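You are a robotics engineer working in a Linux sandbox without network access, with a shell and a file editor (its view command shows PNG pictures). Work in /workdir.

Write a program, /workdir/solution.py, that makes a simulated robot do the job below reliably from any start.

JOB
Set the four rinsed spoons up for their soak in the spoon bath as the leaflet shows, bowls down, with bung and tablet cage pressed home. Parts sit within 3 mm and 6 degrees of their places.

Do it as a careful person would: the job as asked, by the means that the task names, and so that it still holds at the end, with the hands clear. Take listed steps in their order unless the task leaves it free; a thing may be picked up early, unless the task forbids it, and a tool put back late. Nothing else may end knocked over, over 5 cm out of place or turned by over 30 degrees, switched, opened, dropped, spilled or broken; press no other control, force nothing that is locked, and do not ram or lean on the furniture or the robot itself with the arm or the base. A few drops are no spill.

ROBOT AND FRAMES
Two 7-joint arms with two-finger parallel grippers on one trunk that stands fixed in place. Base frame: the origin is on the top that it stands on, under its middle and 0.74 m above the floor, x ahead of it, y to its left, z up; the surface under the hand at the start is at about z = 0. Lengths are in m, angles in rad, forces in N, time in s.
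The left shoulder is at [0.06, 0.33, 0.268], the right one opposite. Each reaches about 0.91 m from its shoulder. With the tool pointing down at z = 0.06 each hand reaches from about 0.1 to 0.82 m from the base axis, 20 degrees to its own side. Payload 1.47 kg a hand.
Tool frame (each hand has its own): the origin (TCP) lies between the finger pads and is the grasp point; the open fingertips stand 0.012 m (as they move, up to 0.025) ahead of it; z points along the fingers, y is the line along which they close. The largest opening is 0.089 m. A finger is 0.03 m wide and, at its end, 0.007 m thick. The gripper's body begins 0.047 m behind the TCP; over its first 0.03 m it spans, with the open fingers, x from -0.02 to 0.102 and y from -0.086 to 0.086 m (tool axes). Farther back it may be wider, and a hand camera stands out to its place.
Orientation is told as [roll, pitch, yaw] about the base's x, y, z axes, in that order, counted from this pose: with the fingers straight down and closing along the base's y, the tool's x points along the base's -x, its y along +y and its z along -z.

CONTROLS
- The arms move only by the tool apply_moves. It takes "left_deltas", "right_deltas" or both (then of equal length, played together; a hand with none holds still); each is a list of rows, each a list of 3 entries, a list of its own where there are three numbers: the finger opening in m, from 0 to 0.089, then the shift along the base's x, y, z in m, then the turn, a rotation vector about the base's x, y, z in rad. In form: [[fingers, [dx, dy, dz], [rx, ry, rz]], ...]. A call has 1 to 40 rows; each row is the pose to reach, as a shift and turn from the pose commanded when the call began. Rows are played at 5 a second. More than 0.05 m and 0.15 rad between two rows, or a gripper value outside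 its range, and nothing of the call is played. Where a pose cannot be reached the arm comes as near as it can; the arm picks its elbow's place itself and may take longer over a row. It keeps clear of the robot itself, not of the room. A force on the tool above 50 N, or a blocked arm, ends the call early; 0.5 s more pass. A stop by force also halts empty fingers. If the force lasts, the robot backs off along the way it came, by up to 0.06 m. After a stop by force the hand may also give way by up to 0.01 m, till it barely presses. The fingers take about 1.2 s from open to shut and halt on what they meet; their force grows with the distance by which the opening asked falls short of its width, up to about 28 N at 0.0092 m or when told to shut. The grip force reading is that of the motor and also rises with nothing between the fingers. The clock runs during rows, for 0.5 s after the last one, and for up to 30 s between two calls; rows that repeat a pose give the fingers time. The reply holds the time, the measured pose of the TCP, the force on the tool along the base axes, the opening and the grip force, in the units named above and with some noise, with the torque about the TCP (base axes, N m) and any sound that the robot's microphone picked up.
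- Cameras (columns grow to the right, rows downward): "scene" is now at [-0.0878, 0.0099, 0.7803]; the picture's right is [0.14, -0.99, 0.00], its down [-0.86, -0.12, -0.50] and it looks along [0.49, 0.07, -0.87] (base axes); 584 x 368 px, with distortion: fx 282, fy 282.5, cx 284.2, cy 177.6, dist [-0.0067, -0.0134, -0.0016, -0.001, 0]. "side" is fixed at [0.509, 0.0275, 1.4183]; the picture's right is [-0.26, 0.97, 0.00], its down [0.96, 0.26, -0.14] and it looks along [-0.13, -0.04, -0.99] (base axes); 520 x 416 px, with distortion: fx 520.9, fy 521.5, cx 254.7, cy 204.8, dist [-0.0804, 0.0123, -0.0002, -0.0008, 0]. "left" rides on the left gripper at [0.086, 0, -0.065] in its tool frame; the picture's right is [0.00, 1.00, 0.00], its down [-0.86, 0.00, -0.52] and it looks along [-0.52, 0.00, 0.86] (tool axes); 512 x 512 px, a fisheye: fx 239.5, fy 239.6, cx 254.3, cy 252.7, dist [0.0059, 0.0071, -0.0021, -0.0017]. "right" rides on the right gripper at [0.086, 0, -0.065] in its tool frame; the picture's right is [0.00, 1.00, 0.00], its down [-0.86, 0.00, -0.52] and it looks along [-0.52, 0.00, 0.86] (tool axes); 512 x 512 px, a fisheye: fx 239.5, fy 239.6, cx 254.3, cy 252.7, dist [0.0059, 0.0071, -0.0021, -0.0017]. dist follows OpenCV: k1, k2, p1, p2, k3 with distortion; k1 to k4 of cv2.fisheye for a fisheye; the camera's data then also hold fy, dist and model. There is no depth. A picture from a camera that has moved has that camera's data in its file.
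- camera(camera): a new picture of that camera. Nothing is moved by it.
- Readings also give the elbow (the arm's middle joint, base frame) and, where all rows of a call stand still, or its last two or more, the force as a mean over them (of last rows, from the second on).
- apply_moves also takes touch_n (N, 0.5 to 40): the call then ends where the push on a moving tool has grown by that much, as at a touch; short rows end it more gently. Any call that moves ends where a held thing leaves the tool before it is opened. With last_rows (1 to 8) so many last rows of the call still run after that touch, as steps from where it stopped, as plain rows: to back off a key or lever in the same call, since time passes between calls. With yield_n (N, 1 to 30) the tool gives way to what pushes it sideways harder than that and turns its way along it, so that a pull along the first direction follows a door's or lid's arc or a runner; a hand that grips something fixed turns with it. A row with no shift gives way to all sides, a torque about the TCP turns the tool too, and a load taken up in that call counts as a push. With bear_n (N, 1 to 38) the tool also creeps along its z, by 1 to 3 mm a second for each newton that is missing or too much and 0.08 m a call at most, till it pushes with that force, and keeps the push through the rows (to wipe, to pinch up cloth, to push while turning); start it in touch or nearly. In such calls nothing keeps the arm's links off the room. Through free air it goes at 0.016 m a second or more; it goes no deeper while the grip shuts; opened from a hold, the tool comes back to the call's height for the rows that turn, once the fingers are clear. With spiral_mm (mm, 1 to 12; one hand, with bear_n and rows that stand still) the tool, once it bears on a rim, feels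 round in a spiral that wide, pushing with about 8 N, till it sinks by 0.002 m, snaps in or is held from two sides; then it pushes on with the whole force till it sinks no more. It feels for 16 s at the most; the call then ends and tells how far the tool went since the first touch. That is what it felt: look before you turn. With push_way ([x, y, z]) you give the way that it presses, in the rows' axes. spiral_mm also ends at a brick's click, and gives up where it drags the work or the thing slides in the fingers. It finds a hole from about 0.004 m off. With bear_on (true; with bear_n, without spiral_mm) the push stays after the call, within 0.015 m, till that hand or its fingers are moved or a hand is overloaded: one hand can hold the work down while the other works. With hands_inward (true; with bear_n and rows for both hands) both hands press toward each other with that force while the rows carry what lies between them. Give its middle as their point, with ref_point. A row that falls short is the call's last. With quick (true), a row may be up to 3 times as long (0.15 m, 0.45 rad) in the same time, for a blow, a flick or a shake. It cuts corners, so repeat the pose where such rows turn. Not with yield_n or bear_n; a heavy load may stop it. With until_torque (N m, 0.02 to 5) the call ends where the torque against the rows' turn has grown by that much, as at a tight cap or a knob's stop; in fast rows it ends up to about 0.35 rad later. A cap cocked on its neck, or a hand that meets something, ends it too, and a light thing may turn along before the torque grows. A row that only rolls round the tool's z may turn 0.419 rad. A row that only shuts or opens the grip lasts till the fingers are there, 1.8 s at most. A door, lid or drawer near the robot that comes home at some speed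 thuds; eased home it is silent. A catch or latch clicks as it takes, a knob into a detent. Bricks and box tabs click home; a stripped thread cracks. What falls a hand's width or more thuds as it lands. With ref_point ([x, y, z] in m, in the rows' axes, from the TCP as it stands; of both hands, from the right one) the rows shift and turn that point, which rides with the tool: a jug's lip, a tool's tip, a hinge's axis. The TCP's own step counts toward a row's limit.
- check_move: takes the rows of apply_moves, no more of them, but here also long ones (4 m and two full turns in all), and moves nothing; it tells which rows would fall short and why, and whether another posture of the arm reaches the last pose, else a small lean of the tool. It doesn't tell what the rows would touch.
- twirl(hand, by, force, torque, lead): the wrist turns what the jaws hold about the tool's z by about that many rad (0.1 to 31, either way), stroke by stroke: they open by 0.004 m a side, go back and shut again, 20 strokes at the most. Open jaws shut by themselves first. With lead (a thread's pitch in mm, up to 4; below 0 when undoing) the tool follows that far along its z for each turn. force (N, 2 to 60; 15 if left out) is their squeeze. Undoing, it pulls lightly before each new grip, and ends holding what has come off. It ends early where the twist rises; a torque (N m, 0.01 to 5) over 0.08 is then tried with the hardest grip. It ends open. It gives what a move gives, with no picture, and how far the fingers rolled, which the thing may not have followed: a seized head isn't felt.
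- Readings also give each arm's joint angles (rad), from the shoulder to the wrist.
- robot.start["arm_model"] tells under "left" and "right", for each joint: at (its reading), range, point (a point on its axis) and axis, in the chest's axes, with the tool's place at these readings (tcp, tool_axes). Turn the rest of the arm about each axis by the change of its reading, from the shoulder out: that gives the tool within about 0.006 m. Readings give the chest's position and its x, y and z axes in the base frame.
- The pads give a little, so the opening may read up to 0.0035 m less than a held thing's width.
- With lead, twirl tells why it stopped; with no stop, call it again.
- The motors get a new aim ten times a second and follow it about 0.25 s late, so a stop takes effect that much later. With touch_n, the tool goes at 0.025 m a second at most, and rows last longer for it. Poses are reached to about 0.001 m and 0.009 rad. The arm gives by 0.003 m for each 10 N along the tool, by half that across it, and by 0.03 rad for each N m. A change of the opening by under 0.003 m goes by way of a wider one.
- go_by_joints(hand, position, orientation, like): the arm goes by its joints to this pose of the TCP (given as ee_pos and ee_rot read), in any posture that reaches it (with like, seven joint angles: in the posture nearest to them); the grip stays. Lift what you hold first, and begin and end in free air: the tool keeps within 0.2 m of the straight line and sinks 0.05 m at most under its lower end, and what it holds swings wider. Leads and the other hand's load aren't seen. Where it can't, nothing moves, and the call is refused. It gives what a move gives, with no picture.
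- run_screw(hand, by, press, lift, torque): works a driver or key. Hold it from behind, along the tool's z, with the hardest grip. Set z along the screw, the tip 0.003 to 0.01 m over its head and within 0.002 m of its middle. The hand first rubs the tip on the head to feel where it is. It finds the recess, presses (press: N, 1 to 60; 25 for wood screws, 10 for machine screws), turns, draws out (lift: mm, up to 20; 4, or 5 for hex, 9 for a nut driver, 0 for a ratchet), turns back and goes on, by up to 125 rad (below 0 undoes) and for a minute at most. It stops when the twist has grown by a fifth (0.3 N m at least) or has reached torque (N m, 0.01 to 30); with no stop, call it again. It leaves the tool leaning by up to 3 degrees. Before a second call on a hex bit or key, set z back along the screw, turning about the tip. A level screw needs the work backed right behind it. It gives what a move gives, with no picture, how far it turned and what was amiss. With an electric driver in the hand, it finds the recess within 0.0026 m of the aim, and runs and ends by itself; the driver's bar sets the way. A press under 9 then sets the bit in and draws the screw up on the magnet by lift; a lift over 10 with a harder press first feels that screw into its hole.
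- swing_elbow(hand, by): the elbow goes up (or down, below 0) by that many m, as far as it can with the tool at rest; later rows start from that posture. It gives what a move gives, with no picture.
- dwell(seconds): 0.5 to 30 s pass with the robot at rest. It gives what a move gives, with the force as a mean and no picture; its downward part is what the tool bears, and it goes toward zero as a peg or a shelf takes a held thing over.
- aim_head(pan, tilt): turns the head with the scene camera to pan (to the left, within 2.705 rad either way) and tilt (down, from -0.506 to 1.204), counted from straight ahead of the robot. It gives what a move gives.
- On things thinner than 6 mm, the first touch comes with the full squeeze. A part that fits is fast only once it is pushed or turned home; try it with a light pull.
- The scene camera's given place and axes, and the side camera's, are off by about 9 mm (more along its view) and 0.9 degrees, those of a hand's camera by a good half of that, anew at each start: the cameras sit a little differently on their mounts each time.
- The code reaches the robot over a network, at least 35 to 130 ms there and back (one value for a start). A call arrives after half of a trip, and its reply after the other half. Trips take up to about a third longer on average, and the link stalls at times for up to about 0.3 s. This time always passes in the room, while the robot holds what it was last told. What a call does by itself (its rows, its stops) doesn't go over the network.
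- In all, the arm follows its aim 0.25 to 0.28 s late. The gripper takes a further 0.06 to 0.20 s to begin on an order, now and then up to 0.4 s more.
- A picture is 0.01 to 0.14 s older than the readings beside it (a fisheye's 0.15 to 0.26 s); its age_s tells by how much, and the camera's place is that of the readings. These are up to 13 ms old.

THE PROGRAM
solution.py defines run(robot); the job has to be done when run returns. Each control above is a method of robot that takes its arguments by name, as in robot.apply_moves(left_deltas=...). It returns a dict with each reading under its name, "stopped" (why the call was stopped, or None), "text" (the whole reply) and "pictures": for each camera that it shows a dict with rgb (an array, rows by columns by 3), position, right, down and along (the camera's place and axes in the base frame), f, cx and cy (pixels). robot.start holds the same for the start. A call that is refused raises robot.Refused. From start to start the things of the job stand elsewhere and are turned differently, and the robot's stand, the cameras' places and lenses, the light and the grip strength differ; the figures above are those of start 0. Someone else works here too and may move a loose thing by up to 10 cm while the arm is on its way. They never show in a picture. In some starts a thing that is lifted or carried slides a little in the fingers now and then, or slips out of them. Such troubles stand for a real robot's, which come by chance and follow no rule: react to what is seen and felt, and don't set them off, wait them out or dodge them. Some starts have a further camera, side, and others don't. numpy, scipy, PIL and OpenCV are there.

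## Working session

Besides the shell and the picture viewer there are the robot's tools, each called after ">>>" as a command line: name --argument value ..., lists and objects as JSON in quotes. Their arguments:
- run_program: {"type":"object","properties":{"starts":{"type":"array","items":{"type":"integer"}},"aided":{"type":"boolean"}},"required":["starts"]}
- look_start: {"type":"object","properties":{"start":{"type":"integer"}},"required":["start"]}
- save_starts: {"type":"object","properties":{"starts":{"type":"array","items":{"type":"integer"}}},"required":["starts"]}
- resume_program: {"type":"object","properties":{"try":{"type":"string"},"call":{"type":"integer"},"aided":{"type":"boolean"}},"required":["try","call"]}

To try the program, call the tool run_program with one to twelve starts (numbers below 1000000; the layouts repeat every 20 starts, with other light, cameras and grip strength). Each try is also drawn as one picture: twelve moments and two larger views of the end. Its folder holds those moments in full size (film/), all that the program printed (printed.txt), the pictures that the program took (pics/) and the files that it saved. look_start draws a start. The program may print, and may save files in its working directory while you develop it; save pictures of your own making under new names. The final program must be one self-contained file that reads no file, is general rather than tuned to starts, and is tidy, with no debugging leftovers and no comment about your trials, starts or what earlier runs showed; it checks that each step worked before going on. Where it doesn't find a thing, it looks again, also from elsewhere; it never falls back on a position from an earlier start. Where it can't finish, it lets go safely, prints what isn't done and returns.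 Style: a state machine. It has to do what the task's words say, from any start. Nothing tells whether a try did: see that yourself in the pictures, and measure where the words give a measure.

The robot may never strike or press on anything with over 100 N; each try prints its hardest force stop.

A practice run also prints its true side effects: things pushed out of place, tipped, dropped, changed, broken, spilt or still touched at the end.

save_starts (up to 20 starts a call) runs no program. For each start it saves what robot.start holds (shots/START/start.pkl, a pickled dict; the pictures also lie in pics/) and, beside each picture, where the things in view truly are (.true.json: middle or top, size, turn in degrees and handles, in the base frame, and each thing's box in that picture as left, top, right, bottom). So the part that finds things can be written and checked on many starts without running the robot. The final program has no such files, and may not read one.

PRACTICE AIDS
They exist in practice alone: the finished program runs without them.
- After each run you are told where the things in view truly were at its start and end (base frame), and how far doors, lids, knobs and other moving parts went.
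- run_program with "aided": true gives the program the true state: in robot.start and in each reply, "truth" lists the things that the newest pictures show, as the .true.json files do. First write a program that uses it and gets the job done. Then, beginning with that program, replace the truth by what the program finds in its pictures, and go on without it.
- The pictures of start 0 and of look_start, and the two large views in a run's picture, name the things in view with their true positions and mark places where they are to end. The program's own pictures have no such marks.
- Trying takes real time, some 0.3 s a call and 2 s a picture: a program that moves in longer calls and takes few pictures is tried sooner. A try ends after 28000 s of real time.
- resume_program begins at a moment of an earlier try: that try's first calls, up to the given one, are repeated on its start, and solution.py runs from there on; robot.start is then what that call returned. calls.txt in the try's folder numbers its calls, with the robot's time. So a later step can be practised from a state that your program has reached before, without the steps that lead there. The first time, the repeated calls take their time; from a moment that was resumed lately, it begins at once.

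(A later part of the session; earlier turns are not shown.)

>>> run_program --starts '[140,141,142,143,144,145,146,147,148,149,150,151]'

```text
start 140: the program ran to its end; ended at 1258 s after 909 calls; force stops 0; side effects: none; picture: runs/033_start140/film.png
truly, at the start (base frame, m): spoon bath middle [0.282, 0.022, 0.026], turned -107.0 degrees; sterilising tablet middle [0.466, -0.031, 0.007], turned -120.0 degrees; blue comb middle [0.334, 0.18, 0.021], turned 0.0 degrees; white comb middle [0.334, 0.225, 0.021], turned 0.0 degrees; steel weight bar middle [0.367, 0.308, 0.019], turned -15.0 degrees; white dosing spoon middle [0.334, -0.207, 0.034], turned 0.0 degrees; brown dosing spoon middle [0.334, -0.317, 0.034], turned 0.0 degrees; brown dosing spoon middle [0.334, -0.152, 0.034], turned 0.0 degrees; red dosing spoon middle [0.334, -0.262, 0.034], turned 0.0 degrees; drain bung middle [0.515, -0.161, 0.008], turned 136.0 degrees; tablet cage middle [0.591, 0.338, 0.009], turned 83.0 degrees; handle board middle [0.449, 0.435, 0.089], turned 0.0 degrees; spoon soak leaflet middle [0.669, 0.04, 0.133], turned -93.0 degrees; green bottle cap middle [0.286, 0.38, 0.008], turned 90.0 degrees; short divider middle [0.449, 0.475, 0.037], turned 0.0 degrees; yellow bottle cap middle [0.214, 0.38, 0.008], turned 90.0 degrees
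truly, at the end (base frame, m): spoon bath middle [0.281, 0.022, 0.026], turned -107.0 degrees; sterilising tablet middle [0.279, 0.071, 0.013], turned -2.0 degrees; blue comb middle [0.314, 0.012, 0.023], turned -107.0 degrees; white comb middle [0.219, 0.041, 0.023], turned -107.0 degrees; steel weight bar middle [0.266, 0.027, 0.05], turned -107.0 degrees; white dosing spoon middle [0.302, 0.088, 0.019], turned -17.0 degrees; brown dosing spoon middle [0.274, -0.001, 0.036], turned -17.0 degrees; brown dosing spoon middle [0.288, 0.045, 0.036], turned -17.0 degrees; red dosing spoon middle [0.262, -0.046, 0.036], turned -17.0 degrees; drain bung middle [0.276, -0.029, 0.015], turned 159.0 degrees; tablet cage middle [0.28, 0.072, 0.015], turned 73.0 degrees; handle board middle [0.449, 0.435, 0.089], turned 0.0 degrees; yellow bottle cap middle [0.286, 0.52, 0.008], turned 90.0 degrees; green bottle cap middle [0.286, 0.45, 0.008], turned 90.0 degrees; short divider middle [0.449, 0.515, 0.037], turned 0.0 degrees; short divider middle [0.449, 0.475, 0.037], turned 0.0 degrees
truly, parts that move: red gift box left lid wing turns from 90 (shut) to 0 (open) degrees: 0 at the start, 0 to 0 on the way, 0 at the end; red gift box lid turns from 90 (shut) to 0 (open) degrees: -0 at the start, -0 to -0 on the way, -0 at the end; red gift box left back ear turns from 90 (shut) to 0 (open) degrees: 0 at the start, 0 to 0 on the way, 0 at the end; red gift box back wall turns from 90 (shut) to 0 (open) degrees: -0 at the start, -0 to -0 on the way, -0 at the end; red gift box lid flap turns from 90 (shut) to 0 (open) degrees: 0 at the start, 0 to 0 on the way, 0 at the end; red gift box left side turns from 90 (shut) to 0 (open) degrees: 0 at the start, 0 to 0 on the way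, 0 at the end; red gift box left front ear turns from 90 (shut) to 0 (open) degrees: -0 at the start, -0 to -0 on the way, -0 at the end
Done: all parts are in the bath.

start 141: the program ran to its end; ended at 684 s after 526 calls; force stops 0; side effects: none; picture: runs/033_start141/film.png
truly, at the start (base frame, m): spoon bath middle [0.221, -0.045, 0.026], turned 9.0 degrees; sterilising tablet middle [0.486, 0.14, 0.007], turned -98.0 degrees; blue comb middle [0.334, 0.13, 0.021], turned 0.0 degrees; white comb middle [0.334, 0.175, 0.021], turned 0.0 degrees; steel weight bar middle [0.31, 0.255, 0.019], turned 5.0 degrees; white dosing spoon middle [0.334, -0.257, 0.034], turned 0.0 degrees; brown dosing spoon middle [0.334, -0.367, 0.034], turned 0.0 degrees; brown dosing spoon middle [0.334, -0.202, 0.034], turned 0.0 degrees; red dosing spoon middle [0.334, -0.312, 0.034], turned 0.0 degrees; drain bung middle [0.465, -0.32, 0.008], turned 30.0 degrees; tablet cage middle [0.486, -0.081, 0.009], turned -166.0 degrees; spoon soak leaflet middle [0.666, -0.047, 0.133], turned -90.0 degrees; red gift box left lid wing middle [0.32, -0.505, 0.002], turned to 0.0 degrees (shut 90.0, open 0.0); handle board middle [0.449, 0.385, 0.089], turned 0.0 degrees; red gift box left back ear middle [0.228, -0.494, 0.002], turned to 0.0 degrees (shut 90.0, open 0.0); green bottle cap middle [0.286, 0.33, 0.008], turned 90.0 degrees
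truly, at the end (base frame, m): spoon bath middle [0.221, -0.045, 0.026], turned 9.0 degrees; sterilising tablet middle [0.177, -0.068, 0.013], turned 165.0 degrees; blue comb middle [0.217, -0.01, 0.023], turned 9.0 degrees; white comb middle [0.232, -0.11, 0.023], turned 9.0 degrees; steel weight bar middle [0.224, -0.061, 0.05], turned 8.0 degrees; white dosing spoon middle [0.152, -0.055, 0.036], turned 99.0 degrees; brown dosing spoon middle [0.245, -0.041, 0.036], turned 99.0 degrees; brown dosing spoon middle [0.199, -0.048, 0.036], turned 99.0 degrees; red dosing spoon middle [0.291, -0.034, 0.036], turned 99.0 degrees; drain bung middle [0.269, -0.028, 0.015], turned 39.0 degrees; tablet cage middle [0.176, -0.068, 0.015], turned -172.0 degrees; handle board middle [0.449, 0.385, 0.089], turned 0.0 degrees; yellow bottle cap middle [0.286, 0.47, 0.008], turned 90.0 degrees; short divider middle [0.449, 0.465, 0.037], turned 0.0 degrees; wooden bottle carrier middle [0.354, 0.62, 0.031], turned -90.0 degrees; red gift box left lid wing middle [0.32, -0.505, 0.002], turned to 0.0 degrees (shut 90.0, open 0.0)
truly, parts that move: red gift box left lid wing turns from 90 (shut) to 0 (open) degrees: 0 at the start, 0 to 0 on the way, 0 at the end; red gift box left back ear turns from 90 (shut) to 0 (open) degrees: 0 at the start, 0 to 0 on the way, 0 at the end; red gift box lid turns from 90 (shut) to 0 (open) degrees: -0 at the start, -0 to -0 on the way, -0 at the end; red gift box back wall turns from 90 (shut) to 0 (open) degrees: -0 at the start, -0 to -0 on the way, -0 at the end; red gift box lid flap turns from 90 (shut) to 0 (open) degrees: 0 at the start, 0 to 0 on the way, 0 at the end; red gift box left side turns from 90 (shut) to 0 (open) degrees: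 0 at the start, 0 to 0 on the way, 0 at the end
Done: all parts are in the bath.

start 142: the program ran to its end; ended at 632 s after 536 calls; force stops 0; side effects: none; picture: runs/033_start142/film.png
truly, at the start (base frame, m): spoon bath middle [0.233, 0.065, 0.026], turned 94.0 degrees; sterilising tablet middle [0.47, 0.387, 0.007], turned -79.0 degrees; blue comb middle [0.361, 0.207, 0.017], turned 4.0 degrees; white comb middle [0.334, 0.275, 0.021], turned 0.0 degrees; steel weight bar middle [0.334, 0.32, 0.023], turned 0.0 degrees; white dosing spoon middle [0.334, -0.157, 0.034], turned 0.0 degrees; brown dosing spoon middle [0.334, -0.267, 0.034], turned 0.0 degrees; brown dosing spoon middle [0.334, -0.102, 0.034], turned 0.0 degrees; red dosing spoon middle [0.334, -0.212, 0.034], turned 0.0 degrees; drain bung middle [0.489, -0.08, 0.008], turned 4.0 degrees; tablet cage middle [0.367, 0.422, 0.009], turned 168.0 degrees; handle board middle [0.449, 0.485, 0.089], turned 0.0 degrees; spoon soak leaflet middle [0.678, 0.05, 0.133], turned -90.0 degrees; green bottle cap middle [0.286, 0.43, 0.008], turned 90.0 degrees; yellow bottle cap middle [0.214, 0.43, 0.008], turned 90.0 degrees; short divider middle [0.449, 0.525, 0.037], turned 0.0 degrees
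truly, at the end (base frame, m): spoon bath middle [0.234, 0.065, 0.026], turned 94.0 degrees; blue comb middle [0.2, 0.062, 0.023], turned -86.0 degrees; white comb middle [0.299, 0.071, 0.023], turned -86.0 degrees; steel weight bar middle [0.25, 0.067, 0.05], turned -85.0 degrees; white dosing spoon middle [0.239, -0.005, 0.036], turned -176.0 degrees; brown dosing spoon middle [0.232, 0.088, 0.036], turned -176.0 degrees; brown dosing spoon middle [0.236, 0.042, 0.036], turned -176.0 degrees; red dosing spoon middle [0.228, 0.135, 0.036], turned -175.0 degrees; drain bung middle [0.221, 0.114, 0.015], turned -37.0 degrees; tablet cage middle [0.253, 0.018, 0.015], turned 94.0 degrees; handle board middle [0.449, 0.485, 0.089], turned 0.0 degrees; green bottle cap middle [0.286, 0.5, 0.008], turned 90.0 degrees; green bottle cap middle [0.286, 0.43, 0.008], turned 90.0 degrees; short divider middle [0.449, 0.525, 0.037], turned 0.0 degrees; yellow bottle cap middle [0.286, 0.57, 0.008], turned 90.0 degrees; red bottle cap middle [0.214, 0.5, 0.008], turned 90.0 degrees
truly, parts that move: red gift box lid turns from 90 (shut) to 0 (open) degrees: -0 at the start, -0 to -0 on the way, -0 at the end; red gift box back wall turns from 90 (shut) to 0 (open) degrees: -0 at the start, -0 to -0 on the way, -0 at the end; red gift box left lid wing turns from 90 (shut) to 0 (open) degrees: 0 at the start, 0 to 0 on the way, 0 at the end; red gift box lid flap turns from 90 (shut) to 0 (open) degrees: 0 at the start, 0 to 0 on the way, 0 at the end; red gift box left back ear turns from 90 (shut) to 0 (open) degrees: 0 at the start, 0 to 0 on the way, 0 at the end; red gift box left side turns from 90 (shut) to 0 (open) degrees: 0 at the start, 0 to 0 on the way, 0 at the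 end; red gift box left front ear turns from 90 (shut) to 0 (open) degrees: -0 at the start, -0 to -0 on the way, -0 at the end
Done: all parts are in the bath.

start 143: the program ran to its end; ended at 1068 s after 870 calls; force stops 0; side effects: none; picture: runs/033_start143/film.png
truly, at the start (base frame, m): spoon bath middle [0.249, 0.03, 0.026], turned -92.0 degrees; sterilising tablet middle [0.402, -0.057, 0.007], turned -11.0 degrees; blue comb middle [0.284, 0.18, 0.021], turned 0.0 degrees; white comb middle [0.284, 0.225, 0.021], turned 0.0 degrees; steel weight bar middle [0.289, 0.306, 0.019], turned 8.0 degrees; white dosing spoon middle [0.284, -0.208, 0.034], turned 0.0 degrees; brown dosing spoon middle [0.284, -0.318, 0.034], turned 0.0 degrees; brown dosing spoon middle [0.284, -0.152, 0.034], turned 0.0 degrees; red dosing spoon middle [0.284, -0.263, 0.034], turned 0.0 degrees; drain bung middle [0.136, -0.164, 0.008], turned -11.0 degrees; tablet cage middle [0.543, 0.332, 0.009], turned -28.0 degrees; handle board middle [0.399, 0.435, 0.089], turned 0.0 degrees; spoon soak leaflet middle [0.613, -0.008, 0.133], turned -93.0 degrees; short divider middle [0.399, 0.475, 0.037], turned 0.0 degrees; green bottle cap middle [0.236, 0.38, 0.008], turned 90.0 degrees; short divider middle [0.399, 0.515, 0.037], turned 0.0 degrees
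truly, at the end (base frame, m): spoon bath middle [0.248, 0.031, 0.026], turned -92.0 degrees; sterilising tablet middle [0.234, 0.079, 0.013], turned 124.0 degrees; blue comb middle [0.282, 0.03, 0.023], turned -92.0 degrees; white comb middle [0.182, 0.032, 0.023], turned -92.0 degrees; steel weight bar middle [0.232, 0.03, 0.05], turned -92.0 degrees; white dosing spoon middle [0.25, 0.1, 0.036], turned -2.0 degrees; brown dosing spoon middle [0.247, 0.008, 0.036], turned -2.0 degrees; brown dosing spoon middle [0.249, 0.054, 0.036], turned -2.0 degrees; red dosing spoon middle [0.245, -0.039, 0.036], turned -2.0 degrees; drain bung middle [0.255, -0.02, 0.015], turned -8.0 degrees; tablet cage middle [0.234, 0.079, 0.015], turned -94.0 degrees; handle board middle [0.399, 0.435, 0.089], turned 0.0 degrees; short divider middle [0.399, 0.515, 0.037], turned 0.0 degrees; short divider middle [0.399, 0.475, 0.037], turned 0.0 degrees; yellow bottle cap middle [0.236, 0.52, 0.008], turned 90.0 degrees; gift box leaflet middle [0.513, -0.59, 0.133], turned -90.0 degrees
truly, parts that move: red gift box left lid wing turns from 90 (shut) to 0 (open) degrees: 0 at the start, 0 to 0 on the way, 0 at the end; red gift box lid turns from 90 (shut) to 0 (open) degrees: -0 at the start, -0 to -0 on the way, -0 at the end; red gift box lid flap turns from 90 (shut) to 0 (open) degrees: 0 at the start, 0 to 0 on the way, 0 at the end; red gift box left back ear turns from 90 (shut) to 0 (open) degrees: 0 at the start, 0 to 0 on the way, 0 at the end; red gift box left front ear turns from 90 (shut) to 0 (open) degrees: -0 at the start, -0 to -0 on the way, -0 at the end; red gift box left side turns from 90 (shut) to 0 (open) degrees: 0 at the start, 0 to 0 on the way, 0 at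 the end
Done: all parts are in the bath.

start 144: the program ran to its end; ended at 632 s after 489 calls; force stops 0; side effects: none; picture: runs/033_start144/film.png
truly, at the start (base frame, m): spoon bath middle [0.208, 0.02, 0.026], turned 17.0 degrees; sterilising tablet middle [0.321, 0.395, 0.007], turned 143.0 degrees; blue comb middle [0.284, 0.18, 0.021], turned 0.0 degrees; white comb middle [0.284, 0.225, 0.021], turned 0.0 degrees; steel weight bar middle [0.284, 0.27, 0.023], turned 0.0 degrees; white dosing spoon middle [0.284, -0.207, 0.034], turned 0.0 degrees; brown dosing spoon middle [0.284, -0.317, 0.034], turned 0.0 degrees; brown dosing spoon middle [0.284, -0.152, 0.034], turned 0.0 degrees; red dosing spoon middle [0.284, -0.262, 0.034], turned 0.0 degrees; drain bung middle [0.488, -0.209, 0.008], turned 79.0 degrees; tablet cage middle [0.384, 0.091, 0.009], turned -88.0 degrees; spoon soak leaflet middle [0.606, 0.036, 0.133], turned -90.0 degrees; handle board middle [0.399, 0.435, 0.089], turned 0.0 degrees; short divider middle [0.399, 0.475, 0.037], turned 0.0 degrees; green bottle cap middle [0.236, 0.38, 0.008], turned 90.0 degrees; short divider middle [0.399, 0.515, 0.037], turned 0.0 degrees
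truly, at the end (base frame, m): spoon bath middle [0.21, 0.018, 0.026], turned 16.0 degrees; sterilising tablet middle [0.168, -0.01, 0.013], turned -85.0 degrees; blue comb middle [0.2, 0.051, 0.023], turned 16.0 degrees; white comb middle [0.228, -0.045, 0.023], turned 16.0 degrees; steel weight bar middle [0.213, 0.002, 0.05], turned 16.0 degrees; white dosing spoon middle [0.143, 0.0, 0.036], turned 107.0 degrees; brown dosing spoon middle [0.233, 0.024, 0.036], turned 106.0 degrees; brown dosing spoon middle [0.188, 0.012, 0.036], turned 107.0 degrees; red dosing spoon middle [0.277, 0.037, 0.036], turned 106.0 degrees; drain bung middle [0.255, 0.041, 0.015], turned -152.0 degrees; tablet cage middle [0.168, -0.01, 0.015], turned -162.0 degrees; handle board middle [0.399, 0.435, 0.089], turned 0.0 degrees; short divider middle [0.399, 0.515, 0.037], turned 0.0 degrees; short divider middle [0.399, 0.475, 0.037], turned 0.0 degrees; yellow bottle cap middle [0.236, 0.52, 0.008], turned 90.0 degrees; gift box leaflet middle [0.513, -0.59, 0.133], turned -90.0 degrees
truly, parts that move: red gift box left lid wing turns from 90 (shut) to 0 (open) degrees: 0 at the start, 0 to 0 on the way, 0 at the end; red gift box lid turns from 90 (shut) to 0 (open) degrees: -0 at the start, -0 to -0 on the way, -0 at the end; red gift box lid flap turns from 90 (shut) to 0 (open) degrees: 0 at the start, 0 to 0 on the way, 0 at the end; red gift box left back ear turns from 90 (shut) to 0 (open) degrees: 0 at the start, 0 to 0 on the way, 0 at the end; red gift box left side turns from 90 (shut) to 0 (open) degrees: 0 at the start, 0 to 0 on the way, 0 at the end
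Done: all parts are in the bath.

start 145: the program ran to its end; ended at 922 s after 679 calls; force stops 0; side effects: none; picture: runs/033_start145/film.png
truly, at the start (base frame, m): spoon bath middle [0.2, 0.051, 0.026], turned -88.0 degrees; sterilising tablet middle [0.343, 0.131, 0.007], turned -109.0 degrees; blue comb middle [0.178, 0.191, 0.017], turned -2.0 degrees; white comb middle [0.234, 0.275, 0.021], turned 0.0 degrees; steel weight bar middle [0.234, 0.32, 0.023], turned 0.0 degrees; white dosing spoon middle [0.234, -0.158, 0.034], turned 0.0 degrees; brown dosing spoon middle [0.234, -0.268, 0.034], turned 0.0 degrees; brown dosing spoon middle [0.234, -0.102, 0.034], turned 0.0 degrees; red dosing spoon middle [0.234, -0.213, 0.034], turned 0.0 degrees; drain bung middle [0.36, 0.032, 0.008], turned 145.0 degrees; tablet cage middle [0.311, 0.412, 0.009], turned -111.0 degrees; spoon soak leaflet middle [0.57, 0.001, 0.133], turned -88.0 degrees; handle board middle [0.349, 0.485, 0.089], turned 0.0 degrees; short divider middle [0.349, 0.525, 0.037], turned 0.0 degrees; green bottle cap middle [0.186, 0.43, 0.008], turned 90.0 degrees; short divider middle [0.349, 0.565, 0.037], turned 0.0 degrees
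truly, at the end (base frame, m): spoon bath middle [0.199, 0.052, 0.026], turned -88.0 degrees; sterilising tablet middle [0.181, 0.098, 0.013], turned -39.0 degrees; blue comb middle [0.234, 0.053, 0.023], turned -88.0 degrees; white comb middle [0.134, 0.048, 0.023], turned 92.0 degrees; steel weight bar middle [0.183, 0.051, 0.05], turned -88.0 degrees; white dosing spoon middle [0.196, 0.122, 0.036], turned 2.0 degrees; brown dosing spoon middle [0.199, 0.075, 0.036], turned 3.0 degrees; brown dosing spoon middle [0.2, 0.029, 0.036], turned 2.0 degrees; red dosing spoon middle [0.202, -0.018, 0.036], turned 2.0 degrees; drain bung middle [0.21, 0.002, 0.015], turned -123.0 degrees; tablet cage middle [0.181, 0.099, 0.015], turned -88.0 degrees; handle board middle [0.349, 0.485, 0.089], turned 0.0 degrees; gift box leaflet middle [0.463, -0.54, 0.133], turned -90.0 degrees; short divider middle [0.349, 0.525, 0.037], turned 0.0 degrees; short divider middle [0.349, 0.565, 0.037], turned 0.0 degrees; red gift box lid flap middle [0.301, -0.52, 0.002], turned to 0.0 degrees (shut 90.0, open 0.0)
truly, parts that move: red gift box lid flap turns from 90 (shut) to 0 (open) degrees: 0 at the start, 0 to 0 on the way, 0 at the end; red gift box lid turns from 90 (shut) to 0 (open) degrees: -0 at the start, -0 to -0 on the way, -0 at the end; red gift box left lid wing turns from 90 (shut) to 0 (open) degrees: 0 at the start, 0 to 0 on the way, 0 at the end; red gift box back wall turns from 90 (shut) to 0 (open) degrees: -0 at the start, -0 to -0 on the way, -0 at the end; red gift box left back ear turns from 90 (shut) to 0 (open) degrees: 0 at the start, 0 to 0 on the way, 0 at the end; red gift box right lid wing turns from 90 (shut) to 0 (open) degrees: 0 at the start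, 0 to 0 on the way, 0 at the end; red gift box left side turns from 90 (shut) to 0 (open) degrees: 0 at the start, 0 to 0 on the way, 0 at the end
Done: all parts are in the bath.

start 146: the program ran to its end; ended at 624 s after 528 calls; force stops 0; side effects: none; picture: runs/033_start146/film.png
truly, at the start (base frame, m): spoon bath middle [0.218, 0.032, 0.026], turned 104.0 degrees; sterilising tablet middle [0.411, -0.053, 0.007], turned -41.0 degrees; blue comb middle [0.284, 0.18, 0.021], turned 0.0 degrees; white comb middle [0.284, 0.225, 0.021], turned 0.0 degrees; steel weight bar middle [0.285, 0.318, 0.019], turned 13.0 degrees; white dosing spoon middle [0.284, -0.207, 0.034], turned 0.0 degrees; brown dosing spoon middle [0.284, -0.317, 0.034], turned 0.0 degrees; brown dosing spoon middle [0.284, -0.152, 0.034], turned 0.0 degrees; red dosing spoon middle [0.284, -0.262, 0.034], turned 0.0 degrees; drain bung middle [0.466, -0.337, 0.008], turned -68.0 degrees; tablet cage middle [0.479, 0.32, 0.009], turned -35.0 degrees; spoon soak leaflet middle [0.606, -0.094, 0.133], turned -92.0 degrees; handle board middle [0.399, 0.435, 0.089], turned 0.0 degrees; green bottle cap middle [0.236, 0.38, 0.008], turned 90.0 degrees; short divider middle [0.399, 0.475, 0.037], turned 0.0 degrees; yellow bottle cap middle [0.164, 0.38, 0.008], turned 90.0 degrees
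truly, at the end (base frame, m): spoon bath middle [0.218, 0.032, 0.026], turned 104.0 degrees; sterilising tablet middle [0.245, -0.01, 0.013], turned -72.0 degrees; blue comb middle [0.185, 0.024, 0.023], turned -76.0 degrees; white comb middle [0.281, 0.049, 0.023], turned -76.0 degrees; steel weight bar middle [0.233, 0.036, 0.05], turned -76.0 degrees; white dosing spoon middle [0.236, -0.036, 0.036], turned -166.0 degrees; brown dosing spoon middle [0.213, 0.055, 0.036], turned -165.0 degrees; brown dosing spoon middle [0.224, 0.01, 0.036], turned -165.0 degrees; red dosing spoon middle [0.201, 0.1, 0.036], turned -165.0 degrees; drain bung middle [0.197, 0.078, 0.015], turned -77.0 degrees; tablet cage middle [0.245, -0.011, 0.015], turned -76.0 degrees; handle board middle [0.399, 0.435, 0.089], turned 0.0 degrees; short divider middle [0.399, 0.515, 0.037], turned 0.0 degrees; short divider middle [0.399, 0.475, 0.037], turned 0.0 degrees; yellow bottle cap middle [0.236, 0.52, 0.008], turned 90.0 degrees; gift box leaflet middle [0.513, -0.59, 0.133], turned -90.0 degrees
truly, parts that move: red gift box left lid wing turns from 90 (shut) to 0 (open) degrees: 0 at the start, 0 to 0 on the way, 0 at the end; red gift box lid turns from 90 (shut) to 0 (open) degrees: -0 at the start, -0 to -0 on the way, -0 at the end; red gift box lid flap turns from 90 (shut) to 0 (open) degrees: 0 at the start, 0 to 0 on the way, 0 at the end; red gift box left back ear turns from 90 (shut) to 0 (open) degrees: 0 at the start, 0 to 0 on the way, 0 at the end; red gift box left side turns from 90 (shut) to 0 (open) degrees: 0 at the start, 0 to 0 on the way, 0 at the end
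Done: all parts are in the bath.

start 147: the program ran to its end; ended at 805 s after 717 calls; force stops 0; side effects: none; picture: runs/033_start147/film.png
truly, at the start (base frame, m): spoon bath middle [0.24, 0.034, 0.026], turned -83.0 degrees; sterilising tablet middle [0.466, 0.342, 0.007], turned -44.0 degrees; blue comb middle [0.284, 0.18, 0.021], turned 0.0 degrees; white comb middle [0.284, 0.225, 0.021], turned 0.0 degrees; steel weight bar middle [0.284, 0.27, 0.023], turned 0.0 degrees; white dosing spoon middle [0.284, -0.207, 0.034], turned 0.0 degrees; brown dosing spoon middle [0.284, -0.317, 0.034], turned 0.0 degrees; brown dosing spoon middle [0.284, -0.152, 0.034], turned 0.0 degrees; red dosing spoon middle [0.284, -0.262, 0.034], turned 0.0 degrees; drain bung middle [0.412, -0.216, 0.008], turned 30.0 degrees; tablet cage middle [0.137, 0.207, 0.009], turned -55.0 degrees; spoon soak leaflet middle [0.601, -0.052, 0.133], turned -88.0 degrees; handle board middle [0.399, 0.435, 0.089], turned 0.0 degrees; short divider middle [0.399, 0.475, 0.037], turned 0.0 degrees; green bottle cap middle [0.236, 0.38, 0.008], turned 90.0 degrees; short divider middle [0.399, 0.515, 0.037], turned 0.0 degrees
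truly, at the end (base frame, m): spoon bath middle [0.24, 0.032, 0.026], turned -83.0 degrees; sterilising tablet middle [0.217, 0.078, 0.013], turned -67.0 degrees; blue comb middle [0.274, 0.035, 0.023], turned -83.0 degrees; white comb middle [0.175, 0.023, 0.023], turned -83.0 degrees; steel weight bar middle [0.224, 0.031, 0.05], turned -83.0 degrees; white dosing spoon middle [0.232, 0.102, 0.036], turned 7.0 degrees; brown dosing spoon middle [0.242, 0.007, 0.036], turned 7.0 degrees; brown dosing spoon middle [0.238, 0.053, 0.036], turned 7.0 degrees; red dosing spoon middle [0.249, -0.038, 0.036], turned 7.0 degrees; drain bung middle [0.255, -0.017, 0.015], turned 127.0 degrees; tablet cage middle [0.218, 0.078, 0.015], turned 96.0 degrees; handle board middle [0.399, 0.435, 0.089], turned 0.0 degrees; short divider middle [0.399, 0.515, 0.037], turned 0.0 degrees; short divider middle [0.399, 0.475, 0.037], turned 0.0 degrees; yellow bottle cap middle [0.236, 0.52, 0.008], turned 90.0 degrees; gift box leaflet middle [0.513, -0.59, 0.133], turned -90.0 degrees
truly, parts that move: red gift box left lid wing turns from 90 (shut) to 0 (open) degrees: 0 at the start, 0 to 0 on the way, 0 at the end; red gift box lid turns from 90 (shut) to 0 (open) degrees: -0 at the start, -0 to -0 on the way, -0 at the end; red gift box lid flap turns from 90 (shut) to 0 (open) degrees: 0 at the start, 0 to 0 on the way, 0 at the end; red gift box left back ear turns from 90 (shut) to 0 (open) degrees: 0 at the start, 0 to 0 on the way, 0 at the end; red gift box left side turns from 90 (shut) to 0 (open) degrees: 0 at the start, 0 to 0 on the way, 0 at the end
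Done: all parts are in the bath.

start 148: the program ran to its end; ended at 600 s after 477 calls; force stops 0; side effects: none; picture: runs/033_start148/film.png
truly, at the start (base frame, m): spoon bath middle [0.22, 0.014, 0.026], turned -71.0 degrees; sterilising tablet middle [0.397, -0.059, 0.007], turned -157.0 degrees; blue comb middle [0.284, 0.18, 0.021], turned 0.0 degrees; white comb middle [0.284, 0.225, 0.021], turned 0.0 degrees; steel weight bar middle [0.309, 0.3, 0.019], turned 5.0 degrees; white dosing spoon middle [0.284, -0.207, 0.034], turned 0.0 degrees; brown dosing spoon middle [0.284, -0.317, 0.034], turned 0.0 degrees; brown dosing spoon middle [0.284, -0.152, 0.034], turned 0.0 degrees; red dosing spoon middle [0.284, -0.262, 0.034], turned 0.0 degrees; drain bung middle [0.413, -0.143, 0.008], turned -105.0 degrees; tablet cage middle [0.542, 0.313, 0.009], turned 167.0 degrees; spoon soak leaflet middle [0.621, -0.031, 0.133], turned -91.0 degrees; handle board middle [0.399, 0.435, 0.089], turned 0.0 degrees; short divider middle [0.399, 0.475, 0.037], turned 0.0 degrees; green bottle cap middle [0.236, 0.38, 0.008], turned 90.0 degrees; short divider middle [0.399, 0.515, 0.037], turned 0.0 degrees
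truly, at the end (base frame, m): spoon bath middle [0.22, 0.015, 0.026], turned -71.0 degrees; sterilising tablet middle [0.19, 0.054, 0.013], turned 155.0 degrees; blue comb middle [0.252, 0.026, 0.023], turned -71.0 degrees; white comb middle [0.158, -0.006, 0.023], turned -71.0 degrees; steel weight bar middle [0.205, 0.009, 0.05], turned -71.0 degrees; white dosing spoon middle [0.197, 0.081, 0.036], turned 19.0 degrees; brown dosing spoon middle [0.227, -0.008, 0.036], turned 19.0 degrees; brown dosing spoon middle [0.212, 0.037, 0.036], turned 19.0 degrees; red dosing spoon middle [0.243, -0.051, 0.036], turned 18.0 degrees; drain bung middle [0.245, -0.03, 0.015], turned -18.0 degrees; tablet cage middle [0.19, 0.055, 0.015], turned 107.0 degrees; handle board middle [0.399, 0.435, 0.089], turned 0.0 degrees; short divider middle [0.399, 0.515, 0.037], turned 0.0 degrees; short divider middle [0.399, 0.475, 0.037], turned 0.0 degrees; yellow bottle cap middle [0.236, 0.52, 0.008], turned 90.0 degrees; gift box leaflet middle [0.513, -0.59, 0.133], turned -90.0 degrees
truly, parts that move: red gift box left lid wing turns from 90 (shut) to 0 (open) degrees: 0 at the start, 0 to 0 on the way, 0 at the end; red gift box lid turns from 90 (shut) to 0 (open) degrees: -0 at the start, -0 to -0 on the way, -0 at the end; red gift box lid flap turns from 90 (shut) to 0 (open) degrees: 0 at the start, 0 to 0 on the way, 0 at the end; red gift box left back ear turns from 90 (shut) to 0 (open) degrees: 0 at the start, 0 to 0 on the way, 0 at the end; red gift box left side turns from 90 (shut) to 0 (open) degrees: 0 at the start, 0 to 0 on the way, 0 at the end
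Done: all parts are in the bath.

start 149: the program ran to its end; ended at 707 s after 545 calls; force stops 0; side effects: none; picture: runs/033_start149/film.png
truly, at the start (base frame, m): spoon bath middle [0.252, 0.026, 0.026], turned -97.0 degrees; sterilising tablet middle [0.469, 0.019, 0.007], turned -79.0 degrees; blue comb middle [0.284, 0.18, 0.021], turned 0.0 degrees; white comb middle [0.284, 0.225, 0.021], turned 0.0 degrees; steel weight bar middle [0.287, 0.315, 0.019], turned 14.0 degrees; white dosing spoon middle [0.284, -0.207, 0.034], turned 0.0 degrees; brown dosing spoon middle [0.284, -0.317, 0.034], turned 0.0 degrees; brown dosing spoon middle [0.284, -0.152, 0.034], turned 0.0 degrees; red dosing spoon middle [0.284, -0.262, 0.034], turned 0.0 degrees; drain bung middle [0.406, -0.037, 0.008], turned 128.0 degrees; tablet cage middle [0.429, 0.22, 0.009], turned 6.0 degrees; handle board middle [0.399, 0.435, 0.089], turned 0.0 degrees; spoon soak leaflet middle [0.611, 0.113, 0.133], turned -91.0 degrees; short divider middle [0.399, 0.475, 0.037], turned 0.0 degrees; green bottle cap middle [0.236, 0.38, 0.008], turned 90.0 degrees; short divider middle [0.399, 0.515, 0.037], turned 0.0 degrees
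truly, at the end (base frame, m): spoon bath middle [0.251, 0.027, 0.026], turned -97.0 degrees; sterilising tablet middle [0.241, 0.075, 0.013], turned 25.0 degrees; blue comb middle [0.284, 0.023, 0.023], turned -97.0 degrees; white comb middle [0.185, 0.034, 0.023], turned -96.0 degrees; steel weight bar middle [0.235, 0.028, 0.05], turned -97.0 degrees; white dosing spoon middle [0.259, 0.097, 0.036], turned -6.0 degrees; brown dosing spoon middle [0.248, 0.004, 0.036], turned -7.0 degrees; brown dosing spoon middle [0.254, 0.05, 0.036], turned -7.0 degrees; red dosing spoon middle [0.243, -0.043, 0.036], turned -7.0 degrees; drain bung middle [0.254, -0.024, 0.015], turned 54.0 degrees; tablet cage middle [0.241, 0.076, 0.015], turned -95.0 degrees; handle board middle [0.399, 0.435, 0.089], turned 0.0 degrees; short divider middle [0.399, 0.515, 0.037], turned 0.0 degrees; short divider middle [0.399, 0.475, 0.037], turned 0.0 degrees; yellow bottle cap middle [0.236, 0.52, 0.008], turned 90.0 degrees; gift box leaflet middle [0.513, -0.59, 0.133], turned -90.0 degrees
truly, parts that move: red gift box left lid wing turns from 90 (shut) to 0 (open) degrees: 0 at the start, 0 to 0 on the way, 0 at the end; red gift box lid turns from 90 (shut) to 0 (open) degrees: -0 at the start, -0 to -0 on the way, -0 at the end; red gift box lid flap turns from 90 (shut) to 0 (open) degrees: 0 at the start, 0 to 0 on the way, 0 at the end; red gift box left back ear turns from 90 (shut) to 0 (open) degrees: 0 at the start, 0 to 0 on the way, 0 at the end; red gift box left side turns from 90 (shut) to 0 (open) degrees: 0 at the start, 0 to 0 on the way, 0 at the end
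Done: all parts are in the bath.

start 150: the program ran to its end; ended at 802 s after 654 calls; force stops 0; side effects: none; picture: runs/033_start150/film.png
truly, at the start (base frame, m): spoon bath middle [0.304, 0.014, 0.026], turned 86.0 degrees; sterilising tablet middle [0.098, 0.247, 0.007], turned -16.0 degrees; blue comb middle [0.284, 0.18, 0.021], turned 0.0 degrees; white comb middle [0.284, 0.225, 0.021], turned 0.0 degrees; steel weight bar middle [0.284, 0.27, 0.023], turned 0.0 degrees; white dosing spoon middle [0.284, -0.208, 0.034], turned 0.0 degrees; brown dosing spoon middle [0.284, -0.318, 0.034], turned 0.0 degrees; brown dosing spoon middle [0.284, -0.152, 0.034], turned 0.0 degrees; red dosing spoon middle [0.284, -0.263, 0.034], turned 0.0 degrees; drain bung middle [0.486, -0.283, 0.008], turned 88.0 degrees; tablet cage middle [0.457, 0.337, 0.009], turned 115.0 degrees; handle board middle [0.399, 0.435, 0.089], turned 0.0 degrees; short divider middle [0.399, 0.475, 0.037], turned 0.0 degrees; short divider middle [0.399, 0.515, 0.037], turned 0.0 degrees; green bottle cap middle [0.236, 0.38, 0.008], turned 90.0 degrees; green bottle cap middle [0.236, 0.45, 0.008], turned 90.0 degrees
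truly, at the end (base frame, m): spoon bath middle [0.303, 0.013, 0.026], turned 86.0 degrees; sterilising tablet middle [0.315, -0.035, 0.013], turned 66.0 degrees; blue comb middle [0.269, 0.016, 0.023], turned -94.0 degrees; white comb middle [0.368, 0.009, 0.023], turned -94.0 degrees; steel weight bar middle [0.319, 0.013, 0.05], turned -94.0 degrees; white dosing spoon middle [0.298, -0.057, 0.036], turned 176.0 degrees; brown dosing spoon middle [0.304, 0.037, 0.036], turned 176.0 degrees; brown dosing spoon middle [0.301, -0.01, 0.036], turned 176.0 degrees; red dosing spoon middle [0.309, 0.084, 0.036], turned 176.0 degrees; drain bung middle [0.298, 0.064, 0.015], turned 61.0 degrees; tablet cage middle [0.315, -0.036, 0.015], turned 85.0 degrees; handle board middle [0.399, 0.435, 0.089], turned 0.0 degrees; short divider middle [0.399, 0.515, 0.037], turned 0.0 degrees; short divider middle [0.399, 0.475, 0.037], turned 0.0 degrees; yellow bottle cap middle [0.236, 0.52, 0.008], turned 90.0 degrees; gift box leaflet middle [0.513, -0.59, 0.133], turned -90.0 degrees
truly, parts that move: red gift box left lid wing turns from 90 (shut) to 0 (open) degrees: 0 at the start, 0 to 0 on the way, 0 at the end; red gift box lid turns from 90 (shut) to 0 (open) degrees: -0 at the start, -0 to -0 on the way, -0 at the end; red gift box lid flap turns from 90 (shut) to 0 (open) degrees: 0 at the start, 0 to 0 on the way, 0 at the end; red gift box left back ear turns from 90 (shut) to 0 (open) degrees: 0 at the start, 0 to 0 on the way, 0 at the end; red gift box left side turns from 90 (shut) to 0 (open) degrees: 0 at the start, 0 to 0 on the way, 0 at the end
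Done: all parts are in the bath.

start 151: the program ran to its end; ended at 631 s after 479 calls; force stops 0; side effects: none; picture: runs/033_start151/film.png
truly, at the start (base frame, m): spoon bath middle [0.235, 0.072, 0.026], turned 84.0 degrees; sterilising tablet middle [0.411, 0.4, 0.007], turned -164.0 degrees; blue comb middle [0.334, 0.23, 0.021], turned 0.0 degrees; white comb middle [0.334, 0.275, 0.021], turned 0.0 degrees; steel weight bar middle [0.241, 0.339, 0.019], turned 11.0 degrees; white dosing spoon middle [0.334, -0.157, 0.034], turned 0.0 degrees; brown dosing spoon middle [0.334, -0.267, 0.034], turned 0.0 degrees; brown dosing spoon middle [0.334, -0.102, 0.034], turned 0.0 degrees; red dosing spoon middle [0.334, -0.212, 0.034], turned 0.0 degrees; drain bung middle [0.503, 0.05, 0.008], turned -57.0 degrees; tablet cage middle [0.43, 0.101, 0.009], turned -90.0 degrees; handle board middle [0.449, 0.485, 0.089], turned 0.0 degrees; short divider middle [0.449, 0.525, 0.037], turned 0.0 degrees; short divider middle [0.449, 0.565, 0.037], turned 0.0 degrees; spoon soak leaflet middle [0.678, 0.05, 0.133], turned -90.0 degrees; green bottle cap middle [0.286, 0.43, 0.008], turned 90.0 degrees
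truly, at the end (base frame, m): spoon bath middle [0.235, 0.072, 0.026], turned 84.0 degrees; sterilising tablet middle [0.245, 0.024, 0.013], turned -169.0 degrees; blue comb middle [0.201, 0.075, 0.023], turned -96.0 degrees; white comb middle [0.301, 0.066, 0.023], turned -96.0 degrees; steel weight bar middle [0.251, 0.071, 0.05], turned -95.0 degrees; white dosing spoon middle [0.228, 0.003, 0.036], turned 174.0 degrees; brown dosing spoon middle [0.237, 0.095, 0.036], turned 174.0 degrees; brown dosing spoon middle [0.233, 0.049, 0.036], turned 174.0 degrees; red dosing spoon middle [0.242, 0.142, 0.036], turned 174.0 degrees; drain bung middle [0.231, 0.123, 0.015], turned -63.0 degrees; tablet cage middle [0.246, 0.023, 0.015], turned -97.0 degrees; handle board middle [0.449, 0.485, 0.089], turned 0.0 degrees; green bottle cap middle [0.286, 0.5, 0.008], turned 90.0 degrees; green bottle cap middle [0.286, 0.43, 0.008], turned 90.0 degrees; short divider middle [0.449, 0.525, 0.037], turned 0.0 degrees; yellow bottle cap middle [0.286, 0.57, 0.008], turned 90.0 degrees
truly, parts that move: red gift box lid turns from 90 (shut) to 0 (open) degrees: -0 at the start, -0 to -0 on the way, -0 at the end; red gift box back wall turns from 90 (shut) to 0 (open) degrees: -0 at the start, -0 to -0 on the way, -0 at the end; red gift box left lid wing turns from 90 (shut) to 0 (open) degrees: 0 at the start, 0 to 0 on the way, 0 at the end; red gift box lid flap turns from 90 (shut) to 0 (open) degrees: 0 at the start, 0 to 0 on the way, 0 at the end; red gift box left back ear turns from 90 (shut) to 0 (open) degrees: 0 at the start, 0 to 0 on the way, 0 at the end; red gift box left side turns from 90 (shut) to 0 (open) degrees: 0 at the start, 0 to 0 on the way,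 0 at the end; red gift box left front ear turns from 90 (shut) to 0 (open) degrees: -0 at the start, -0 to -0 on the way, -0 at the end
Done: all parts are in the bath.
```

```bash
cd /workdir; cp -r runs/033_* data/; ls data/033_start140 data/033_start140/film; ls data/033_start140/pics | wc -l; sed -n 1,3p data/033_start140/calls.txt; grep -n -i -E "stopp|left the|thud|heard" data/033_start140/calls.txt | cut -c1-220 | head -70
```

```text
data/033_start140:
calls.txt
film
film.png
pics
printed.txt
solution.py

data/033_start140/film:
00_0s.png
01_33s.png
02_74s.png
03_145s.png
04_207s.png
05_289s.png
06_400s.png
07_559s.png
08_741s.png
09_935s.png
10_1094s.png
11_1258s.png
328
1 3.1 s go_by_joints
2 5.2 s go_by_joints
3 6.3 s dwell
```

View /workdir/runs/033_start140/film.png

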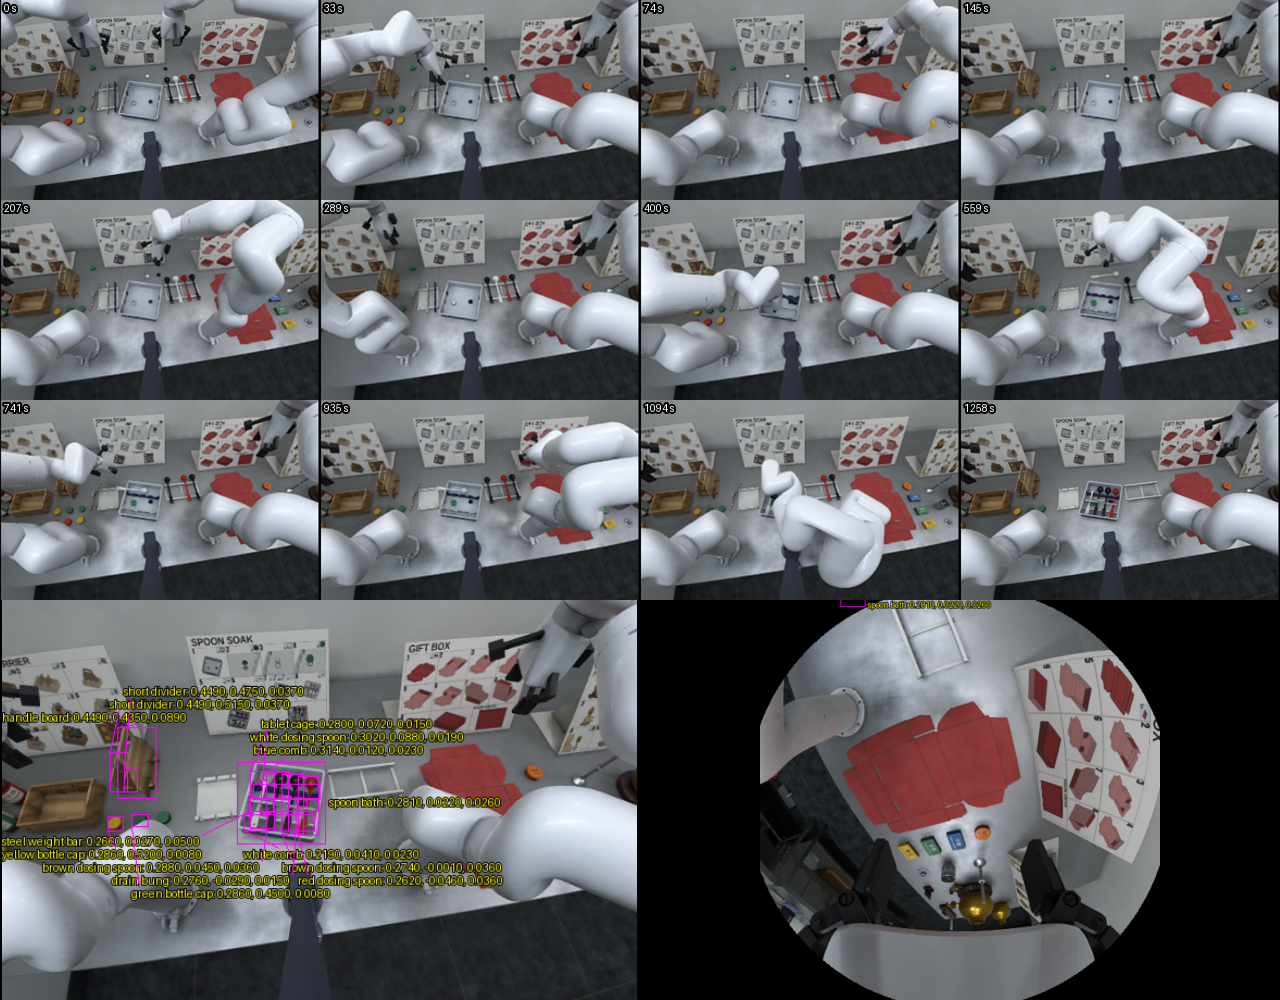

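```bash
cd /workdir; cat U.py | head -60; cat mont.py; ls data/033_start140/pics | grep png | tr '\n' ' '; cat data/033_start140/pics/$(ls data/033_start140/pics | grep json | tail -1); grep -n camera data/033_start140/calls.txt | awk '{printf "%s:%s(%s) ", NR, $1, $2}'
```

```text
from T import *
from lv import load,find,NAMES,ps as _ps
def view(e,L):
    m=[u for u in L if u['tag']=='parts'][0]
    c=json.load(open(e['file'][:-4]+'.json'));c['rgb']=cv2.imread(e['file'])[:,:,::-1]
    v=View(c,Pose(e['pos'],e['axes']),e['w'],np.array(m['mounts'][e['side']])).mapped(Pose(-np.array(m['bias'][e['side']])));v.e=e;return v
def triples(L):
    P=[e for e in L if 'pic' in e and e['tag']=='survey'];out=[]
    for a,b,c in zip(P,P[1:],P[2:]):
        if abs(np.linalg.norm(np.subtract(a['pos'],b['pos']))-.04)<.005 and abs(np.linalg.norm(np.subtract(a['pos'],c['pos']))-.04)<.005 and a['side']==c['side']: out.append((a,b,c))
    return out
def pp(p): return _ps(dict(pos=p.pos,axes=p.axes))
SURVEYS=['016_start0']+['018_start%d'%k for k in (3,4,5,7,10,14,17,26)]
import cv2,numpy as np,sys
def mont(files,out,cols,scale=1.0,labels=None):
    ims=[cv2.imread(f) if isinstance(f,str) else f for f in files]
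    ims=[cv2.resize(i,None,fx=scale,fy=scale,interpolation=cv2.INTER_CUBIC if scale>1 else cv2.INTER_AREA) for i in ims]
    h=max(i.shape[0] for i in ims);w=max(i.shape[1] for i in ims)
    rows=(len(ims)+cols-1)//cols
    M=np.zeros((rows*h,cols*w,3),np.uint8)
    for k,i in enumerate(ims):
        r,c=divmod(k,cols);M[r*h:r*h+i.shape[0],c*w:c*w+i.shape[1]]=i
        if labels: cv2.putText(M,str(labels[k]),(c*w+4,r*h+18),0,0.6,(0,255,255),2)
    cv2.imwrite(out,M)
def enh(i,p=99.7):
    i=cv2.imread(i) if isinstance(i,str) else i
    return (255*np.clip(i/np.percentile(i,p),0,1)**0.8).astype(np.uint8)
def grid(im,res,c0,sg=(1,-1),step=0.01,col=(0,0,255),lab=1):
    h,w=im.shape[:2];o=im.copy()
    for ax,n in ((0,w),(1,h)):
        lo,hi=sorted((c0[ax]-n/2*res,c0[ax]+n/2*res))
        for k in range(int(np.ceil(lo/step)),int(hi/step)+1):
            q=int(round(n/2+sg[ax]*(k*step-c0[ax])/res))
            cv2.line(o,(q,0) if ax==0 else (0,q),(q,h) if ax==0 else (w,q),col,1)
            if k%lab==0: cv2.putText(im,f'{k*step*1000:.0f}',(q+1,12) if ax==0 else (1,q-2),0,0.4,(0,255,255),1)
    return cv2.addWeighted(im,0.7,o,0.3,0)
000_left.png 000_right.png 000_scene.png 000_side.png 005_left.png 008_left.png 012_left.png 015_left.png 019_left.png 022_left.png 026_left.png 029_left.png 033_left.png 037_left.png 040_left.png 043_left.png 047_left.png 050_left.png 054_left.png 057_left.png 065_right.png 068_right.png 072_right.png 075_right.png 079_right.png 082_right.png 086_right.png 089_right.png 093_right.png 097_right.png 100_right.png 103_right.png 107_right.png 110_right.png 114_right.png 117_right.png 129_right.png 133_right.png 146_right.png 149_right.png 152_right.png 159_right.png 167_right.png 172_right.png 181_right.png 184_right.png 195_right.png 198_right.png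 207_right.png 216_right.png 219_right.png 230_right.png 233_right.png 242_right.png 253_left.png 256_left.png 269_left.png 272_left.png 281_left.png 289_left.png 292_left.png 304_left.png 307_left.png 322_left.png 331_left.png 334_left.png 344_left.png 348_left.png 363_left.png 373_right.png 376_right.png 387_right.png 390_right.png 398_right.png 409_left.png 412_left.png 433_right.png 436_right.png 439_right.png 446_right.png 453_right.png 459_right.png 468_right.png 471_right.png 482_right.png 488_right.png 491_right.png 495_right.png 501_right.png 506_right.png 512_right.png 520_left.png 523_left.png 526_left.png 533_left.png 538_left.png 543_left.png 556_left.png 559_left.png 562_left.png 569_left.png 574_left.png 579_left.png 585_left.png 588_left.png 591_left.png 598_left.png 603_left.png 608_left.png 616_right.png 619_right.png 622_right.png 628_right.png 631_right.png 634_right.png 656_left.png 659_left.png 662_left.png 669_left.png 672_left.png 675_left.png 696_right.png 699_right.png 702_right.png 707_right.png 711_right.png 714_right.png 721_right.png 724_right.png 727_right.png 736_left.png 739_left.png 760_left.png 763_right.png 766_right.png 785_right.png 788_right.png 796_right.png 804_right.png 807_right.png 817_right.png 820_right.png 829_right.png 837_right.png 840_right.png 850_right.png 853_right.png 861_right.png 869_right.png 872_right.png 883_right.png 886_right.png 894_right.png 902_right.png 905_right.png 908_right.png 918_left.png 921_left.png 931_left.png 934_left.png 949_left.png 959_right.png 962_right.png 965_right.png {"position": [0.2841, 0.0273, 0.2414], "right": [0.8439, -0.5365, 0.0023], "down": [-0.5344, -0.8403, 0.0917], "along": [-0.0472, -0.0786, -0.9958], "f": 239.5, "cx": 254.3, "cy": 252.7, "fy": 239.6, "dist": [0.0059, 0.0071,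 -0.0021, -0.0017], "model": "fisheye", "age_s": 0.212}1:4:4(6.3) 2:7:7(8.5) 3:10:10(10.6) 4:13:13(14.8) 5:16:16(16.9) 6:19:19(19.1) 7:22:22(23.2) 8:25:25(25.4) 9:28:28(27.5) 10:31:31(33.2) 11:34:34(35.3) 12:37:37(37.5) 13:40:40(41.4) 14:43:43(44.4) 15:46:46(48.9) 16:49:49(52.5) 17:54:54(70.0) 18:57:57(72.2) 19:60:60(74.3) 20:63:63(78.5) 21:66:66(80.7) 22:69:69(82.8) 23:72:72(86.9) 24:75:75(89.1) 25:78:78(91.2) 26:81:81(97.0) 27:84:84(99.1) 28:87:87(101.3) 29:90:90(105.1) 30:93:93(108.2) 31:96:96(112.7) 32:99:99(116.3) 33:109:109(152.0) 34:112:112(156.4) 35:123:123(172.7) 36:126:126(175.4) 37:129:129(177.9) 38:135:135(187.8) 39:142:142(196.6) 40:147:147(200.7) 41:155:155(208.1) 42:158:158(212.6) 43:168:168(224.2) 44:171:171(227.2) 45:179:179(239.2) 46:187:187(246.6) 47:190:190(250.8) 48:200:200(264.0) 49:203:203(266.8) 50:211:211(277.9) 51:221:221(291.4) 52:224:224(295.8) 53:236:236(311.0) 54:239:239(313.7) 55:247:247(325.1) 56:255:255(330.5) 57:258:258(334.7) 58:269:269(348.3) 59:272:272(350.6) 60:286:286(375.3) 61:294:294(381.5) 62:297:297(385.9) 63:307:307(398.8) 64:310:310(401.1) 65:324:324(425.4) 66:334:334(434.5) 67:337:337(438.7) 68:347:347(450.6) 69:350:350(452.9) 70:358:358(464.8) 71:368:368(475.3) 72:371:371(479.7) 73:391:391(510.6) 74:394:394(513.2) 75:397:397(515.7) 76:403:403(537.6) 77:410:410(546.5) 78:416:416(552.3) 79:424:424(559.0) 80:427:427(564.3) 81:438:438(576.9) 82:444:444(584.2) 83:447:447(586.8) 84:450:450(589.3) 85:456:456(611.1) 86:461:461(616.4) 87:466:466(621.7) 88:474:474(633.9) 89:477:477(636.5) 90:480:480(639.0) 91:486:486(658.1) 92:491:491(663.4) 93:496:496(668.7) 94:509:509(679.9) 95:512:512(682.5) 96:515:515(685.0) 97:521:521(703.5) 98:526:526(709.0) 99:531:531(714.3) 100:537:537(722.0) 101:540:540(724.6) 102:543:543(727.1) 103:549:549(747.9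) 104:554:554(753.2) 105:559:559(758.5) 106:567:567(772.3) 107:570:570(774.9) 108:573:573(777.6) 109:578:578(797.1) 110:581:581(799.6) 111:584:584(802.2) 112:603:603(842.2) 113:606:606(844.8) 114:609:609(847.4) 115:616:616(868.3) 116:619:619(870.8) 117:622:622(873.4) 118:640:640(907.3) 119:643:643(909.8) 120:646:646(912.4) 121:651:651(932.8) 122:654:654(935.3) 123:657:657(937.9) 124:664:664(959.2) 125:667:667(961.8) 126:670:670(964.3) 127:679:679(977.0) 128:682:682(981.5) 129:702:702(1013.6) 130:705:705(1015.5) 131:708:708(1019.8) 132:726:726(1048.4) 133:729:729(1050.8) 134:737:737(1063.6) 135:745:745(1068.2) 136:748:748(1072.6) 137:758:758(1083.6) 138:761:761(1086.0) 139:769:769(1098.4) 140:777:777(1104.9) 141:780:780(1109.3) 142:790:790(1121.3) 143:793:793(1123.7) 144:801:801(1135.8) 145:809:809(1140.5) 146:812:812(1144.8) 147:822:822(1156.4) 148:825:825(1158.8) 149:833:833(1171.1) 150:841:841(1179.6) 151:844:844(1182.1) 152:847:847(1184.6) 153:857:857(1193.9) 154:860:860(1198.3) 155:870:870(1210.7) 156:873:873(1213.1) 157:887:887(1235.5) 158:897:897(1249.0) 159:900:900(1251.5) 160:903:903(1254.0) 
```

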